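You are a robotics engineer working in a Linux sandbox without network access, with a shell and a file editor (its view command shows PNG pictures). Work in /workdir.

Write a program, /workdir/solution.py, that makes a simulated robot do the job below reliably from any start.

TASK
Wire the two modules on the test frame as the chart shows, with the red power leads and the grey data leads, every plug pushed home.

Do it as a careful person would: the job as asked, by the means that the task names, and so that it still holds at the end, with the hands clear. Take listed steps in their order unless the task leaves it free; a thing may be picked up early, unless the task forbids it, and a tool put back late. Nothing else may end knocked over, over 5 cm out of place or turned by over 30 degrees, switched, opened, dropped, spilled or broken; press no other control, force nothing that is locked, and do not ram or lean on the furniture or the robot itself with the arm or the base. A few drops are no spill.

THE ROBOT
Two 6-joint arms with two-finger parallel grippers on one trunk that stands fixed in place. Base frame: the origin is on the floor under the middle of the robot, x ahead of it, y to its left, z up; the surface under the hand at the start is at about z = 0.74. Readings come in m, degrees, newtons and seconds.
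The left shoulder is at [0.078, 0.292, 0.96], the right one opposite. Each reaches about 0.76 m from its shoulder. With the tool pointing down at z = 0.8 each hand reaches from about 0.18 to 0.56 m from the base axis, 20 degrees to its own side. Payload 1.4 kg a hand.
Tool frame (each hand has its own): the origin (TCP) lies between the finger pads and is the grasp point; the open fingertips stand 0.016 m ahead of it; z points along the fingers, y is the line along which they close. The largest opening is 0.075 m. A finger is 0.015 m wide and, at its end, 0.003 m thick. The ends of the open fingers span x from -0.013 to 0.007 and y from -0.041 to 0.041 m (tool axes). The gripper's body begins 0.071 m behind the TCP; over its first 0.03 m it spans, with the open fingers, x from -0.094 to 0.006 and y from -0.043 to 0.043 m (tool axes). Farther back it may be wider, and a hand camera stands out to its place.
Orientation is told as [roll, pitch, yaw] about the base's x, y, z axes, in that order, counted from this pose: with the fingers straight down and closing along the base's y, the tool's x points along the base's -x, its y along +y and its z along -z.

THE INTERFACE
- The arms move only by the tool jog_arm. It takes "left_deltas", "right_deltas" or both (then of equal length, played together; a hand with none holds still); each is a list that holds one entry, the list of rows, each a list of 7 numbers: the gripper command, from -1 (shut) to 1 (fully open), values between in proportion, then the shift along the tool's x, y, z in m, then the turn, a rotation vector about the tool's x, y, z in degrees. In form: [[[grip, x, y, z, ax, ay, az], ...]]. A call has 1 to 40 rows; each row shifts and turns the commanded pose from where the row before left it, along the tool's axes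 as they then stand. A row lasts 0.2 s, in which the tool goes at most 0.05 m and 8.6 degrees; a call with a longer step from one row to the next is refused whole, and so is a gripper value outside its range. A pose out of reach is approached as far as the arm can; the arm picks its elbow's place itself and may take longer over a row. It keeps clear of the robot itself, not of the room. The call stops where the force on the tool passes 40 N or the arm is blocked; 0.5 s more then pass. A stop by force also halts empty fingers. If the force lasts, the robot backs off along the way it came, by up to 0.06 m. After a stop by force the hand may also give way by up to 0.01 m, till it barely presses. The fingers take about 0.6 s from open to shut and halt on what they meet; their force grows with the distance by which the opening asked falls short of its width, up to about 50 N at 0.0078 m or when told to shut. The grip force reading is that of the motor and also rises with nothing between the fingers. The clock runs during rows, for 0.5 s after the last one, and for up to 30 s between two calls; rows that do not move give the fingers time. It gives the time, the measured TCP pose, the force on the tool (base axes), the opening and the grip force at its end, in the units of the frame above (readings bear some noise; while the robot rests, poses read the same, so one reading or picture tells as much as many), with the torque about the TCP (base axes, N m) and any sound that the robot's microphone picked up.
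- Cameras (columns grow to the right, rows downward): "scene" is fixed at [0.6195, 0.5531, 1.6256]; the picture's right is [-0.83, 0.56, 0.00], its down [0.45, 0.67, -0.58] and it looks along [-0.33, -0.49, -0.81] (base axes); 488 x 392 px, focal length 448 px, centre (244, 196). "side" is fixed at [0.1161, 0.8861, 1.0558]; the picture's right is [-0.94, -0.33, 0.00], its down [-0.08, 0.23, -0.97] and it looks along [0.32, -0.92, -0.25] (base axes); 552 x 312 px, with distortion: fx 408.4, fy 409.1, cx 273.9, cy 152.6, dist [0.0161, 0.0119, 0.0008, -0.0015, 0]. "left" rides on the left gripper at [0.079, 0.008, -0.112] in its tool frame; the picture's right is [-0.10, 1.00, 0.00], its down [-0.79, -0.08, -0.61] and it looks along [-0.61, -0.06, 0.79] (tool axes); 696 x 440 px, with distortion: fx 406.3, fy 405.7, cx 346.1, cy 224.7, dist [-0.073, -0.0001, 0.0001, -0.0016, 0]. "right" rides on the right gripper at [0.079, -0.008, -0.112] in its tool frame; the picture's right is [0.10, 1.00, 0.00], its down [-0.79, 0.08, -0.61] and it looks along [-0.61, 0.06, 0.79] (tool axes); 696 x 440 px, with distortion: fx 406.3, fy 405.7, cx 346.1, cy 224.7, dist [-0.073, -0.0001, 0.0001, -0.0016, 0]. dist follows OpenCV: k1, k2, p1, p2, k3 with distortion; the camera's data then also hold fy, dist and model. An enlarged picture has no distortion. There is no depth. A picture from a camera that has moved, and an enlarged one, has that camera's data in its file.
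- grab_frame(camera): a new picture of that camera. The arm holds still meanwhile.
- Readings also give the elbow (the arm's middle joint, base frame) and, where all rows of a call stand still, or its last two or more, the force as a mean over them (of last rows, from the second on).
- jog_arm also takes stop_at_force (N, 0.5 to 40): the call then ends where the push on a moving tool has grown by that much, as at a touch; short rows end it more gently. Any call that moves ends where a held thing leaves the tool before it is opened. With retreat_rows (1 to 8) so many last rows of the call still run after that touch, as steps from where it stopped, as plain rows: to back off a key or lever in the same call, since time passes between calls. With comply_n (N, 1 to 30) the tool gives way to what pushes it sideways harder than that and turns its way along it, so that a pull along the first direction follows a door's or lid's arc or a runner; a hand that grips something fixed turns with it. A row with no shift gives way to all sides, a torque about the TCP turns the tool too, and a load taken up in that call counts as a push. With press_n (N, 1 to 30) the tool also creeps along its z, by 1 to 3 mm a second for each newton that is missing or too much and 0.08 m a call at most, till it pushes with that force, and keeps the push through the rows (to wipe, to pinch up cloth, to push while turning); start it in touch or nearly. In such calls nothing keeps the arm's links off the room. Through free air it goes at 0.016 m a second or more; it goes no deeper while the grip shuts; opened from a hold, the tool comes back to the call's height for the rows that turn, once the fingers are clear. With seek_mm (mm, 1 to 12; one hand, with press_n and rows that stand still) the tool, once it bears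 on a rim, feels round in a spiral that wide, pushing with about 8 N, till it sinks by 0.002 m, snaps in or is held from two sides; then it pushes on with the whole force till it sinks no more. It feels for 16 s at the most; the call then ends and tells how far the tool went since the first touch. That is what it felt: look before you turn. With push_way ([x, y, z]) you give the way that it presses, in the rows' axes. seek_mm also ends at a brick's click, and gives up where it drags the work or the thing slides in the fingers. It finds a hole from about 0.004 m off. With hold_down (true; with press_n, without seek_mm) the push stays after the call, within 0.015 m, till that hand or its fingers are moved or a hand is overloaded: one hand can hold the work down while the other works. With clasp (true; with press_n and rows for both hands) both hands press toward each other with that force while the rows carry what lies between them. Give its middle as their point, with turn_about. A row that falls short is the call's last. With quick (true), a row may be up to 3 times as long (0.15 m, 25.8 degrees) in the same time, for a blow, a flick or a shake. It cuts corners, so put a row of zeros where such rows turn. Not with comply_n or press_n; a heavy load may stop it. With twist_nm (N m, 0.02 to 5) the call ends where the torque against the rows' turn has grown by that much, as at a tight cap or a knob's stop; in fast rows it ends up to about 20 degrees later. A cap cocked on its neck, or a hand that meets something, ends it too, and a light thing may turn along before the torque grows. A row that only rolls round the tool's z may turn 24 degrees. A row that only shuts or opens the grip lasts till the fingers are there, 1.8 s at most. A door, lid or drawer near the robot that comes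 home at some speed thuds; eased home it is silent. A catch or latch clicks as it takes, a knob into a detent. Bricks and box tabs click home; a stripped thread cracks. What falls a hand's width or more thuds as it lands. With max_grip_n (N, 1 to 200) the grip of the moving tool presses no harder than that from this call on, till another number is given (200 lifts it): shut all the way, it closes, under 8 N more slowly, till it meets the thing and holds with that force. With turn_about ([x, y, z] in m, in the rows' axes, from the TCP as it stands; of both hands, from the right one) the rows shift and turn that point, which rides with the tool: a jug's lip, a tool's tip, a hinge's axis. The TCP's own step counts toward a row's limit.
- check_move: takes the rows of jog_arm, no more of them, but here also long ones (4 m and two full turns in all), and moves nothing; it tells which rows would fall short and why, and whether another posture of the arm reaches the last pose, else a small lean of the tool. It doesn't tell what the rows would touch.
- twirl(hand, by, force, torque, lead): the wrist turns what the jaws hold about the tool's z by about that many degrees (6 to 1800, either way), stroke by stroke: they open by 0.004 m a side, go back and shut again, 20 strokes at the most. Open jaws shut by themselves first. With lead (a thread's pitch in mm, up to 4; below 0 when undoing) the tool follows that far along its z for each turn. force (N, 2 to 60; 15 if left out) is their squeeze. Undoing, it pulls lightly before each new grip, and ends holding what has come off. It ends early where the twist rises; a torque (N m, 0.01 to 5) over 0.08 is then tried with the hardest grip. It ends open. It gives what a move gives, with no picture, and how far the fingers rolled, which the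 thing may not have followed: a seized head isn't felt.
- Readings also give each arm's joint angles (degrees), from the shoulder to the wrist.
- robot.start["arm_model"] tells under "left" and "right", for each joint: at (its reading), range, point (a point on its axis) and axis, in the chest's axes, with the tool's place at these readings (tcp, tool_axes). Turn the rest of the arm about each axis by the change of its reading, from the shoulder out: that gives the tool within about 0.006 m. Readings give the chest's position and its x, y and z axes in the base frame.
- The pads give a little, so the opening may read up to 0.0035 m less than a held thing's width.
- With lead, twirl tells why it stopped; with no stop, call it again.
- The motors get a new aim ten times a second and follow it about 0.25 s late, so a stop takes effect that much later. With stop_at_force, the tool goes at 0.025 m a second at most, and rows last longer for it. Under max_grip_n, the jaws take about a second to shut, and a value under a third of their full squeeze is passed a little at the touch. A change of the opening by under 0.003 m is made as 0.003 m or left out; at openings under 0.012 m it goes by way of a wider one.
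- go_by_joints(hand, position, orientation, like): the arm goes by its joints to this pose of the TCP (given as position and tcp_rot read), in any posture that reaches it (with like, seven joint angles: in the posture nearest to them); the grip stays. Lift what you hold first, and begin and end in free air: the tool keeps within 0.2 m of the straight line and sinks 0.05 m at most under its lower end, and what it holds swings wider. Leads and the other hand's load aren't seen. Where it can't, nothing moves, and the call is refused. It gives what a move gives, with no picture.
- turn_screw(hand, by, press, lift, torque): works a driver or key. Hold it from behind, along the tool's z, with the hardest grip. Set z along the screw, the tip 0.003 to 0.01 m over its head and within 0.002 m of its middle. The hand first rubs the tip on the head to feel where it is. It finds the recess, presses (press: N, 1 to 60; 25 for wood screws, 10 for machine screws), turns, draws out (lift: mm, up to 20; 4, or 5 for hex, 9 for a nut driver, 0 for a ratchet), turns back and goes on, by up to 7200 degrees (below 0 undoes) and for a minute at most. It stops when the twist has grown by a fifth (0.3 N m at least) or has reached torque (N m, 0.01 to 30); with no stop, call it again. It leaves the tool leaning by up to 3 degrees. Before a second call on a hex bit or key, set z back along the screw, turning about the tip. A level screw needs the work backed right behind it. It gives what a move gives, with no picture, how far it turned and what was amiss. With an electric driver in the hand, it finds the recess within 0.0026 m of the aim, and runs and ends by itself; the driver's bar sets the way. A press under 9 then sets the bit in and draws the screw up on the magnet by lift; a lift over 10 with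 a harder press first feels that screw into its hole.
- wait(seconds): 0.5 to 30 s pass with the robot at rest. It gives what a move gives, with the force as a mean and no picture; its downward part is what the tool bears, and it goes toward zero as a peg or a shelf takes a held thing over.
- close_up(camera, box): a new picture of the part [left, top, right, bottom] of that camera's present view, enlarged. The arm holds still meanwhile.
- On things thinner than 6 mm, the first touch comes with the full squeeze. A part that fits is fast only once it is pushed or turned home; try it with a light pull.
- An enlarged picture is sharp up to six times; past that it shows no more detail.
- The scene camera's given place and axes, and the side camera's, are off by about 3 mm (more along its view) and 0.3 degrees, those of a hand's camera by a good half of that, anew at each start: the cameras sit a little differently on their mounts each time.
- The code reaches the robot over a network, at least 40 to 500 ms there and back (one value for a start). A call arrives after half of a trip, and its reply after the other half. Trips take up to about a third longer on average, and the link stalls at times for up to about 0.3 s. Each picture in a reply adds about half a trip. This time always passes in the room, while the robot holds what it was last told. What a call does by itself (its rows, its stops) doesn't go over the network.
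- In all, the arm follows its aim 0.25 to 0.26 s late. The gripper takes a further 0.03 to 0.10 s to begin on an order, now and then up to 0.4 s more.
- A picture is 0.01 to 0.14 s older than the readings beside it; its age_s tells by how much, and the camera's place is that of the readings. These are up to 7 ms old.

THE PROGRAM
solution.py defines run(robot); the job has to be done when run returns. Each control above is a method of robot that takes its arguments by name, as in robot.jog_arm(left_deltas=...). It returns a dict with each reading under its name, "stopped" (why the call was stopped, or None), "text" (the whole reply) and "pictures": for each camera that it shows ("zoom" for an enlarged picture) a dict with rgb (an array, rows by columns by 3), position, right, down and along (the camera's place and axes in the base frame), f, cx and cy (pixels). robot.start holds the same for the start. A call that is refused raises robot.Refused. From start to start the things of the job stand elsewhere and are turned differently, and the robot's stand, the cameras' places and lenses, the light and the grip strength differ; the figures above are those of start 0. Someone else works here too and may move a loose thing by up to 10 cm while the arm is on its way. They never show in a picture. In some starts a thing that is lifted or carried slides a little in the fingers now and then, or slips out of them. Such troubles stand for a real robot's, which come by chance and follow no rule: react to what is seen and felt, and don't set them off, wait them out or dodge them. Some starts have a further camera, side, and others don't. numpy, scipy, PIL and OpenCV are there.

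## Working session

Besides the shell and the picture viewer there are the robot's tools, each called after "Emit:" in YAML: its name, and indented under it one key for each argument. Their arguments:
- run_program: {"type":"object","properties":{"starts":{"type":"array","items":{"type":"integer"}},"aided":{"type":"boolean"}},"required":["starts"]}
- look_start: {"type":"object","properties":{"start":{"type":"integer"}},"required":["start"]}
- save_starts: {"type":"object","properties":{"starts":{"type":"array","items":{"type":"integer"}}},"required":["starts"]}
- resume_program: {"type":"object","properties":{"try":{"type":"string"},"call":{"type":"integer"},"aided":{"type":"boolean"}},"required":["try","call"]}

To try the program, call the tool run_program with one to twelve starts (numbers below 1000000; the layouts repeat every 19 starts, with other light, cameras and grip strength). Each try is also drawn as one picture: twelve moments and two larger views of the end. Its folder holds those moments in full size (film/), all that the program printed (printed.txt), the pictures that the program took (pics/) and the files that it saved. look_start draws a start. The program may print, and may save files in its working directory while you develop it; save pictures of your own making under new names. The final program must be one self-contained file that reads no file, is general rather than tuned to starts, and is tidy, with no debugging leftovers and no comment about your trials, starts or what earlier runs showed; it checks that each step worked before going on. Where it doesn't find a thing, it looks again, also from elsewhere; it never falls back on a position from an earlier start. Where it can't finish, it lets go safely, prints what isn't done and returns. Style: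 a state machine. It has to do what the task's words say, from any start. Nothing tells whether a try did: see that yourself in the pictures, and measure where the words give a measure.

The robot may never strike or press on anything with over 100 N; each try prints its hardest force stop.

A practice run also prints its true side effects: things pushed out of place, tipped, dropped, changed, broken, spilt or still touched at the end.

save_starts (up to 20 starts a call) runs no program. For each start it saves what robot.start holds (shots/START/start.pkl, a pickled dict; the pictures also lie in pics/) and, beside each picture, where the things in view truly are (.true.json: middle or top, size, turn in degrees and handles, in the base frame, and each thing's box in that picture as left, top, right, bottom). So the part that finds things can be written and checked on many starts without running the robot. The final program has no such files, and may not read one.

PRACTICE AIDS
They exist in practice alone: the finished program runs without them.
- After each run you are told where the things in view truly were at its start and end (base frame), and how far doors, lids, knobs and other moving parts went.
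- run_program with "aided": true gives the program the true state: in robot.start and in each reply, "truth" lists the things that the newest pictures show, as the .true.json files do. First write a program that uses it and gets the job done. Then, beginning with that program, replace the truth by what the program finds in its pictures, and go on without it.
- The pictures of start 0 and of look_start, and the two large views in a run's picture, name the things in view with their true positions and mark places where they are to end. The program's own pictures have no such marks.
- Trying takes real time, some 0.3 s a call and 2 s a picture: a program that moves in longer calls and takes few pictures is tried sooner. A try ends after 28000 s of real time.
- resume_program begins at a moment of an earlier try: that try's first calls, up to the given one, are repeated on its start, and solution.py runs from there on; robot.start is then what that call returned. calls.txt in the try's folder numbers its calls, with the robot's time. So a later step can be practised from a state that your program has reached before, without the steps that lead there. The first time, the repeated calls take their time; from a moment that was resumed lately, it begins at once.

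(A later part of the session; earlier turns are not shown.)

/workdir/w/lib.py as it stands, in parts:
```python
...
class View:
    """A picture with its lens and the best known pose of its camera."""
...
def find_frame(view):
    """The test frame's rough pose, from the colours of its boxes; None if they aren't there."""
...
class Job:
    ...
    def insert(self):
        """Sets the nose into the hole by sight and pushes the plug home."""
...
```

```bash
cd /workdir; cat runs/035_start0/log.txt | cut -c1-150 | head -120; head -30 runs/035_start0/calls.txt | cut -c1-150
```

```text
[62] present right green OUT
[64]   frame 0 [-0.1 -0.1  0.   0.5 -0.3  0.3] 0.97 100
[69]   plug 1 [470.7 -92.7 815.2] [174.2  80.5  -5.6] 0.96 79 0.2s
[69]   held lean 28.6 [-7.5 -0.1 18.3] open 25.0
[69] insert right green OUT
[72]   frame 2 [-0.1 -0.1  0.  -0.2 -0.  -0.2] 0.99 38
[72]   miss [ -0.1   0.1  -0.2   0.1  -0.3 -10.5] [-2.2 -1.1  0.6]
[73]   jog {'press_n': 30} [-8.5 -3.8 27.8] 25.0 snap 
[75]   frame 3 [-0.1 -0.1 -0.3  0.9 -1.  -0.6] 0.99 26
[75]   miss [ 0.4 -0.8 -0.4 -1.6  0.2  0.7] [-3.9 -1.2  3.9]
[75] release right green OUT
[77] choose right green OUT
[77] survey right green OUT
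[79]   truth [ 385. -167.  746.] -106.0 90
[79]   truth [ 392. -199.  746.] -119.0 90
[79]   truth [ 332. -168.  746.] -53.0 90
[80] inspect right green OUT
[82]   plug 6 [ 330.8 -170.3  745.2] [-142.9    1.7   -0. ] 0.95 116 0.3s
[82]   plug 7 [ 330.7 -170.3  745.3] [-142.9    1.6   -0. ] 0.95 117 0.1s
[82]   grasp (0, -15, 3, 0) 0.0s
[82] take right green OUT
[84]   plug 8 [ 330.9 -170.9  745.7] [-142.9    1.7   -0.1] 0.88 104 0.2s
[84]   grasp (0, -15, 3, 0) 0.0s
[89]   plug 9 [ 330.4 -171.   770.2] [-142.7   -0.8    0.2] 0.97 87 0.2s
[89]   held lean 107.4 [ 9.  -0.  10.2] open 25.0
[89] assign right green OUT
[89] pivot right X
[91]   frame 10 [-0.1 -0.1  0.  -0.1  0.3 -0. ] 0.78 114
[111] present right X
[113]   frame 11 [ 0.  -0.1 -0.2  1.5 -0.7  0.7] 0.92 211
[118]   plug 12 [369.6 -31.5 814.8] [-178.3   84.3    1.7] 0.96 79 0.2s
[118]   held lean 24.7 [-6.7 -0.2 17.5] open 25.0
[118] insert right X
[121]   frame 13 [-0.  -0.2  0.1  0.1  0.5  0.3] 0.92 76
[121]   miss [ -0.2  -0.2   0.2  -1.4  -0.4 -10.3] [-0.2 -0.4  0.3]
[124]   frame 14 [ 0.  -0.1  0.1 -0.1  0.8  0. ] 0.90 76
[124]   miss [  0.1   0.1  -0.    0.9   0.2 -11.8] [-0.3 -1.4  0.2]
[127]   frame 15 [ 0.  -0.1 -0.   0.5  0.1  0.1] 0.91 76
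[127]   miss [  0.1   0.1  -0.1   0.9   0.2 -11.7] [-0.9  0.3  0.4]
[130]   frame 16 [ 0.  -0.1 -0.   0.5 -0.1  0.2] 0.89 75
[130]   miss [ -0.1  -0.1  -0.5   0.5   0.8 -11. ] [-0.1 -0.2  1.6]
[131]   jog {'press_n': 30} [-7.8 -4.1 29.4] 25.0  
[133]   frame 17 [ 0.  -0.  -0.2  1.1 -0.9 -0.3] 0.91 72
[133]   miss [ 0.  -0.4 -0.8  0.4  0.7 -7.4] [-3.  -2.4  4.5]
[137]   frame 18 [ 0.  -0.1 -0.1  0.8 -0.3 -0.1] 0.89 75
[137]   miss [ -0.    0.2   0.1  -0.8   0.7 -11.9] [-0.3  0.3  1.8]
[138]   jog {'press_n': 30} [-6.3 -3.4 29.6] 25.0  
[140]   frame 19 [-0.  -0.1 -0.2  1.2 -0.7 -0.2] 0.91 69
[140]   miss [ 0.2 -0.1 -0.3 -0.8  0.3 -6. ] [-3.7 -3.   4.5]
[144]   frame 20 [-0.  -0.1  0.   0.2  0.5  0.2] 0.89 73
[144]   miss [  0.    0.2   0.4   1.3  -1.3 -10.9] [-3.2 -4.3  0.7]
[147]   frame 21 [ 0.  -0.1  0.1 -0.2  0.7  0.2] 0.91 76
[147]   miss [  0.2  -0.2  -0.4   1.2  -1.2 -11.1] [-0.6 -0.1 -0.9]
[150]   frame 22 [ 0.  -0.2 -0.1  0.7  0.2  0.5] 0.93 73
[150]   miss [ -0.2   0.2   0.2   3.5  -0.1 -10.4] [ 1.1  1.6 -0.4]
[153]   frame 23 [-0.  -0.1 -0.1  0.9 -0.6  0.2] 0.90 76
[153]   miss [ -0.   -0.1  -0.1   1.3   0.7 -11. ] [-0.2  0.7  2. ]
[154]   jog {'press_n': 30} [-7.3 -1.8 28.9] 25.0 snap 
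[156]   frame 24 [ 0.  -0.  -0.2  1.3 -0.8 -0.3] 0.93 53
[156]   miss [ 0.4 -0.8 -0.5 -0.9  0.   0.5] [-4.9 -3.3  5.9]
[156] release right X
[158] choose right X
[158] unplug right X
[161]   frame 25 [-0.  -0.1  0.   0.2  0.2 -0.2] 0.85 148
[165] present left blue IN
[167]   frame 26 [ 0.1 -0.3  0.1  1.8  0.5  0.2] 0.93 88
[172]   plug 27 [471.8 168.4 814.9] [  40.3   88.8 -140. ] 0.81 63 0.3s
[172]   held lean 18.7 [-4.6  0.1 12.5] open 25.2
[172] insert left blue IN
[175]   frame 28 [ 0.  -0.   0.2  0.6  0.5 -0.4] 0.97 34
[175]   miss [  0.   -0.1  -0.    0.7  -1.  -10.3] [ 0.2  0.7 -0.5]
[178]   frame 29 [ 0.  -0.1  0.2  0.7  0.5 -0.3] 0.98 36
[178]   miss [  0.1   0.1   0.4   0.6  -0.5 -12. ] [ 0.7 -0.3  0. ]
[179]   jog {'press_n': 30} [-4.5  0.8 28.6] 25.2  
[181]   frame 30 [ 0.   0.   0.3  0.9  0.8 -1. ] 0.94 32
[181]   miss [ 0.1 -0.2  0.5  0.6 -0.4 -7.4] [-4.5  0.5  6.1]
[185]   frame 31 [ 0.  -0.1  0.1  0.6  0.3 -0.4] 0.98 35
[185]   miss [ -0.1   0.2  -0.2  -0.    0.5 -11.9] [ 0.9 -1.2  1.3]
[188]   frame 32 [ 0.1 -0.1  0.2  0.9  1.  -0.5] 1.00 37
[188]   miss [  0.2  -0.1  -0.1  -1.5   0.  -11.4] [-2.6  0.4  1.2]
[189]   jog {'press_n': 30} [-7.5  2.7 28.3] 25.2 snap 
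[191]   frame 33 [ 0.1  0.   0.2  0.9  1.  -0.9] 0.94 25
[191]   miss [ 0.1 -0.4  0.1 -1.  -0.1  0.6] [-3.7  0.9  6. ]
[191] release left blue IN
[193] choose left blue IN
[193] choose left blue IN
[193] survey left blue IN
[195]   truth [296. 388. 746.] -86.0 90
[195]   truth [299. 346. 746.] -86.0 90
[195]   truth [293. 249. 746.] -116.0 90
[195]   truth [274. 212. 746.] -116.0 90
[196] inspect left blue IN
[198]   plug 36 [272.8 209.8 747.8] [153.9  -2.8   0. ] 0.99 103 0.4s
[198]   plug 37 [272.8 209.8 747.7] [153.9  -2.8  -0. ] 0.99 102 0.1s
[198]   grasp (0, 5, 4.5, 0) 0.1s
[198] take left blue IN
[200]   plug 38 [272.4 209.9 747. ] [153.8  -4.3  -0.1] 1.00 105 0.2s
[200]   grasp (0, 0, 4.5, 0) 0.1s
[205]   plug 39 [273.3 209.4 771.1] [153.9  -3.3   0.1] 0.98 82 0.2s
[205]   held lean 88.9 [ 9.3 -0.  11.4] open 19.2
[205] assign left blue IN
[205] pivot left B
[207]   frame 40 [-0.   0.1 -0.   0.1 -0.2 -0.1] 0.80 116
[225] present left B
[227]   frame 41 [-0.  -0.1  0.   0.7  0.   0.3] 0.82 173
[232]   plug 42 [371.9 112.6 814.7] [-179.5   73.7    0.1] 0.66 50 0.3s
[232]   held lean 31.4 [-6.4  0.6 21.5] open 18.8
[232]   plug 43 [375.  112.4 812.2] [-176.6   75.3    3.8] 0.88 70 0.3s
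[232]   held lean 29.8 [-8.8  0.4 24.9] open 18.8
[232] insert left B
[235]   frame 44 [ 0.  -0.1  0.   0.3 -0.2  0.2] 0.82 80
[235]   miss [ -0.2   0.1  -0.    0.1   0.3 -10.5] [-1.   0.8  0.8]
[236]   jog {'press_n': 30} [-4.6  3.  25.5] 19.2  
[238]   frame 45 [-0.   0.4 -0.2 -2.5 -0.8 -0.7] 0.83 75
[238]   miss [ -0.7  -5.3  -1.1 -23.    1.3  -2.6] [ 4.3 -0.5  3. ]
[239] present left B
[241]   frame 46 [ 0.  -0.1 -0.1  0.1 -0.5  0.4] 0.79 176
[246]   plug 47 [359.  110.8 825. ] [-179.8   69.5   -1.5] 0.88 59 0.2s
[246]   held lean 50.4 [-1.5  0.2 14.2] open 19.2
[246] pivot left B
1 2.5 s jog_arm
2 5.2 s jog_arm
3 5.4 s grab_frame
4 5.8 s close_up
5 7.5 s jog_arm
6 7.7 s close_up
7 11.5 s jog_arm
8 11.7 s grab_frame
9 14.8 s jog_arm
10 15.0 s grab_frame
11 18.8 s jog_arm
12 19.0 s grab_frame
13 21.6 s jog_arm
14 21.8 s grab_frame
15 25.5 s jog_arm
16 25.7 s grab_frame
17 29.5 s jog_arm
18 29.7 s grab_frame
19 34.3 s jog_arm
20 34.5 s close_up
21 38.6 s jog_arm
22 38.8 s grab_frame
23 41.7 s jog_arm
24 41.9 s grab_frame
25 45.6 s jog_arm
26 45.8 s grab_frame
27 48.6 s jog_arm
28 48.8 s grab_frame
29 52.6 s jog_arm
30 52.8 s grab_frame
```

```bash
cd /workdir; cat > w/t15.py <<'E'
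import sys,json,glob,pickle;sys.path.insert(0,'/workdir/w')
from lib import *
np.set_printoptions(precision=0,suppress=True,linewidth=200)
def truth(k):
    T={}
    for f in glob.glob('shots/%d/pics/*.true.json'%k):
        j=json.load(open(f))
        for t in (j if isinstance(j,list) else j.get('things',j)): T[(t['name'],tuple(t.get('centre',t.get('top',()))))]=t
    return list(T.values())
if __name__=='__main__':
  print(sorted({t['name'] for k in range(19) for t in truth(k)}))
  for k in range(19):
    T=truth(k);c=[t for t in T if t['name']=='wiring chart']
    o=np.array(c[0]['centre'])[:2]*1e3-(338,-69) if c else np.zeros(2)
    v=View(pickle.load(open('shots/%d/start.pkl'%k,'rb'))['pictures']['scene']);F=find_frame(v);o=F[:2,3]*1e3 if F is not None else o
    print(k,o,' '.join('%s(%d,%d,%d)'%(t['name'][0],*(np.array(t['centre'][:2])*1e3-o),(t['yaw']+90+180)%360-180) for t in sorted(T,key=lambda t:-t.get('centre',[0,0])[1]) if 'plug' in t['name']))
E
python3 w/t15.py; cat w/x3.py | head -30
```

```text
['data plug', 'fuse', 'grey data lead', 'hub board', 'power plug', 'power supply', 'receiver card', 'red power lead', 'relay', 'wiring chart']
0 [374.  50.] p(-78,337,4) p(-75,295,4) p(-81,198,-26) p(-100,161,-26) d(-127,-203,26) d(12,-232,-9) d(-108,-240,26) d(6,-273,-9)
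1 [324.  40.] p(-18,408,-26) p(-36,370,-23) p(-9,245,24) p(9,209,28) d(-112,-109,-5) d(-116,-151,-5) d(-109,-294,35)
2 [374. -58.] p(-4,381,-18) p(-17,341,-18) p(55,281,-10) p(48,240,-10) d(-136,-189,25) d(-118,-227,25) d(60,-325,28) d(81,-362,28)
3 [326.  16.] p(-107,326,-12) p(-111,284,-7) p(-146,169,6) p(-146,124,16) d(11,-261,1) d(12,-303,1) d(37,-414,11) d(46,-455,11)
4 [426.  -4.] p(-10,361,-16) p(-22,321,-16) p(43,253,5) p(47,211,5) d(-129,-139,30) d(-107,-175,30) d(0,-338,-31) d(-21,-374,-31)
5 [326.  -2.] p(33,346,-32) p(11,310,-32) p(-117,217,0) p(-117,175,0) d(-112,-212,-8) d(-117,-254,-8) d(-115,-341,-19) d(-129,-381,-19)
6 [410. -38.] p(42,345,23) p(58,307,23) p(-106,222,4) p(-103,180,4) d(82,-224,-9) d(76,-266,-9) d(13,-332,10) d(20,-373,10)
7 [ 306. -106.] p(14,390,-19) p(0,351,-19) p(-77,257,13) p(-67,216,13) d(-29,-219,6) d(-25,-260,6) d(-110,-271,-17) d(-122,-311,-17)
8 [332.  52.] p(-75,360,33) p(-51,325,33) p(-140,203,12) p(-131,162,12) d(-143,-239,-16) d(-3,-296,-26) d(-21,-334,-26)
9 [312.  -6.] p(-73,340,22) p(-57,301,22) p(-94,146,-21) p(-109,106,-21) d(-68,-198,25) d(-50,-236,25) d(70,-335,-22) d(55,-374,-22)
10 [364.   6.] p(54,400,13) p(64,359,13) p(-125,193,10) p(-118,152,10) d(-24,-243,15) d(-95,-272,-20) d(-13,-284,15) d(-110,-311,-20)
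11 [372.  52.] p(-73,334,-36) p(-98,300,-36) p(-97,239,-29) p(-118,203,-29) d(-9,-217,13) d(0,-258,13) d(-26,-326,37) d(-1,-360,37)
12 [382. -56.] p(-122,356,21) p(-107,317,21) p(15,267,-22) p(0,228,-22) d(-142,-104,4) d(-139,-146,4) d(-132,-207,-12) d(-141,-248,-12)
13 [426.  12.] p(4,375,-37) p(-20,341,-37) p(-138,208,8) p(-132,167,8) d(75,-231,-6) d(65,-278,-9) d(53,-328,32) d(76,-363,29)
14 [374.  10.] p(70,309,-31) p(49,273,-31) p(-118,194,-11) p(-126,152,-11) d(-95,-205,-24) d(-112,-243,-24) d(-73,-372,-20) d(-87,-412,-20)
15 [402.  66.] p(-5,230,-25) p(-104,206,8) p(-22,192,-25) p(-99,164,8) d(-110,-169,30) d(-89,-206,30) d(-2,-334,18) d(10,-374,18)
16 [380. -92.] p(-118,308,-23) p(-134,269,-23) p(-140,140,21) p(-125,101,21) d(-109,-218,-5) d(-112,-260,-5) d(-63,-360,0) d(-63,-402,0)
17 [332.  60.] p(-115,363,18) p(-102,324,18) p(45,242,-26) p(27,205,-26) d(-12,-248,18) d(0,-288,18) d(-99,-306,-30) d(-120,-343,-30)
18 [416. -28.] p(-2,374,-15) p(-13,334,-15) p(-98,136,6) p(-94,94,6) d(-91,-200,1) d(-90,-242,1) d(-19,-385,1) d(-18,-427,1)

def insert(self):
    r=_ins(self)
    rig,arm=self.rig,self.arm
    log('result',r.__name__)
    def state():
        rep=rig.robot.wait(seconds=1);arm.update(rep)
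        _,p,a=arm.chain(arm.joints);J=np.c_[a,np.cross(a,arm.reading[:3,3]-p)]
        return arm.joints.copy(),J@np.r_[rep[arm.hand+'_ft_torque'],arm.force],arm.force.copy()
    np.set_printoptions(precision=2)
    for j,amp in enumerate((.8,.5,.5,6,6,0)):
        if not amp: continue
        q0=arm.joints.copy();prev=0;S=[]
        for d in (0,1,2,1,0,-1,0) if j in (1,2) else (0,1,2,0,-1,-2,0):
            sign=1 if j not in (1,2) else -np.sign((arm.chain(q0+np.eye(6)[j]*.01)[0]-arm.chain(q0)[0])[2,3])
            P=[arm.chain(q0+np.eye(6)[j]*sign*amp*DEG*x)[0] for x in np.linspace(prev,d,5)];prev=d
            st=rig.jog(arm,[step_between(a,b) for a,b in zip(P,P[1:])])
            q,t,f=state();log('j',j,'cmd %.1f'%(sign*amp*d),'dq',(q-q0)/DEG,'tau',t,'F',f,st or '')
    return None
_ins=Job.insert;Job.insert=insert
LIMIT=150
```

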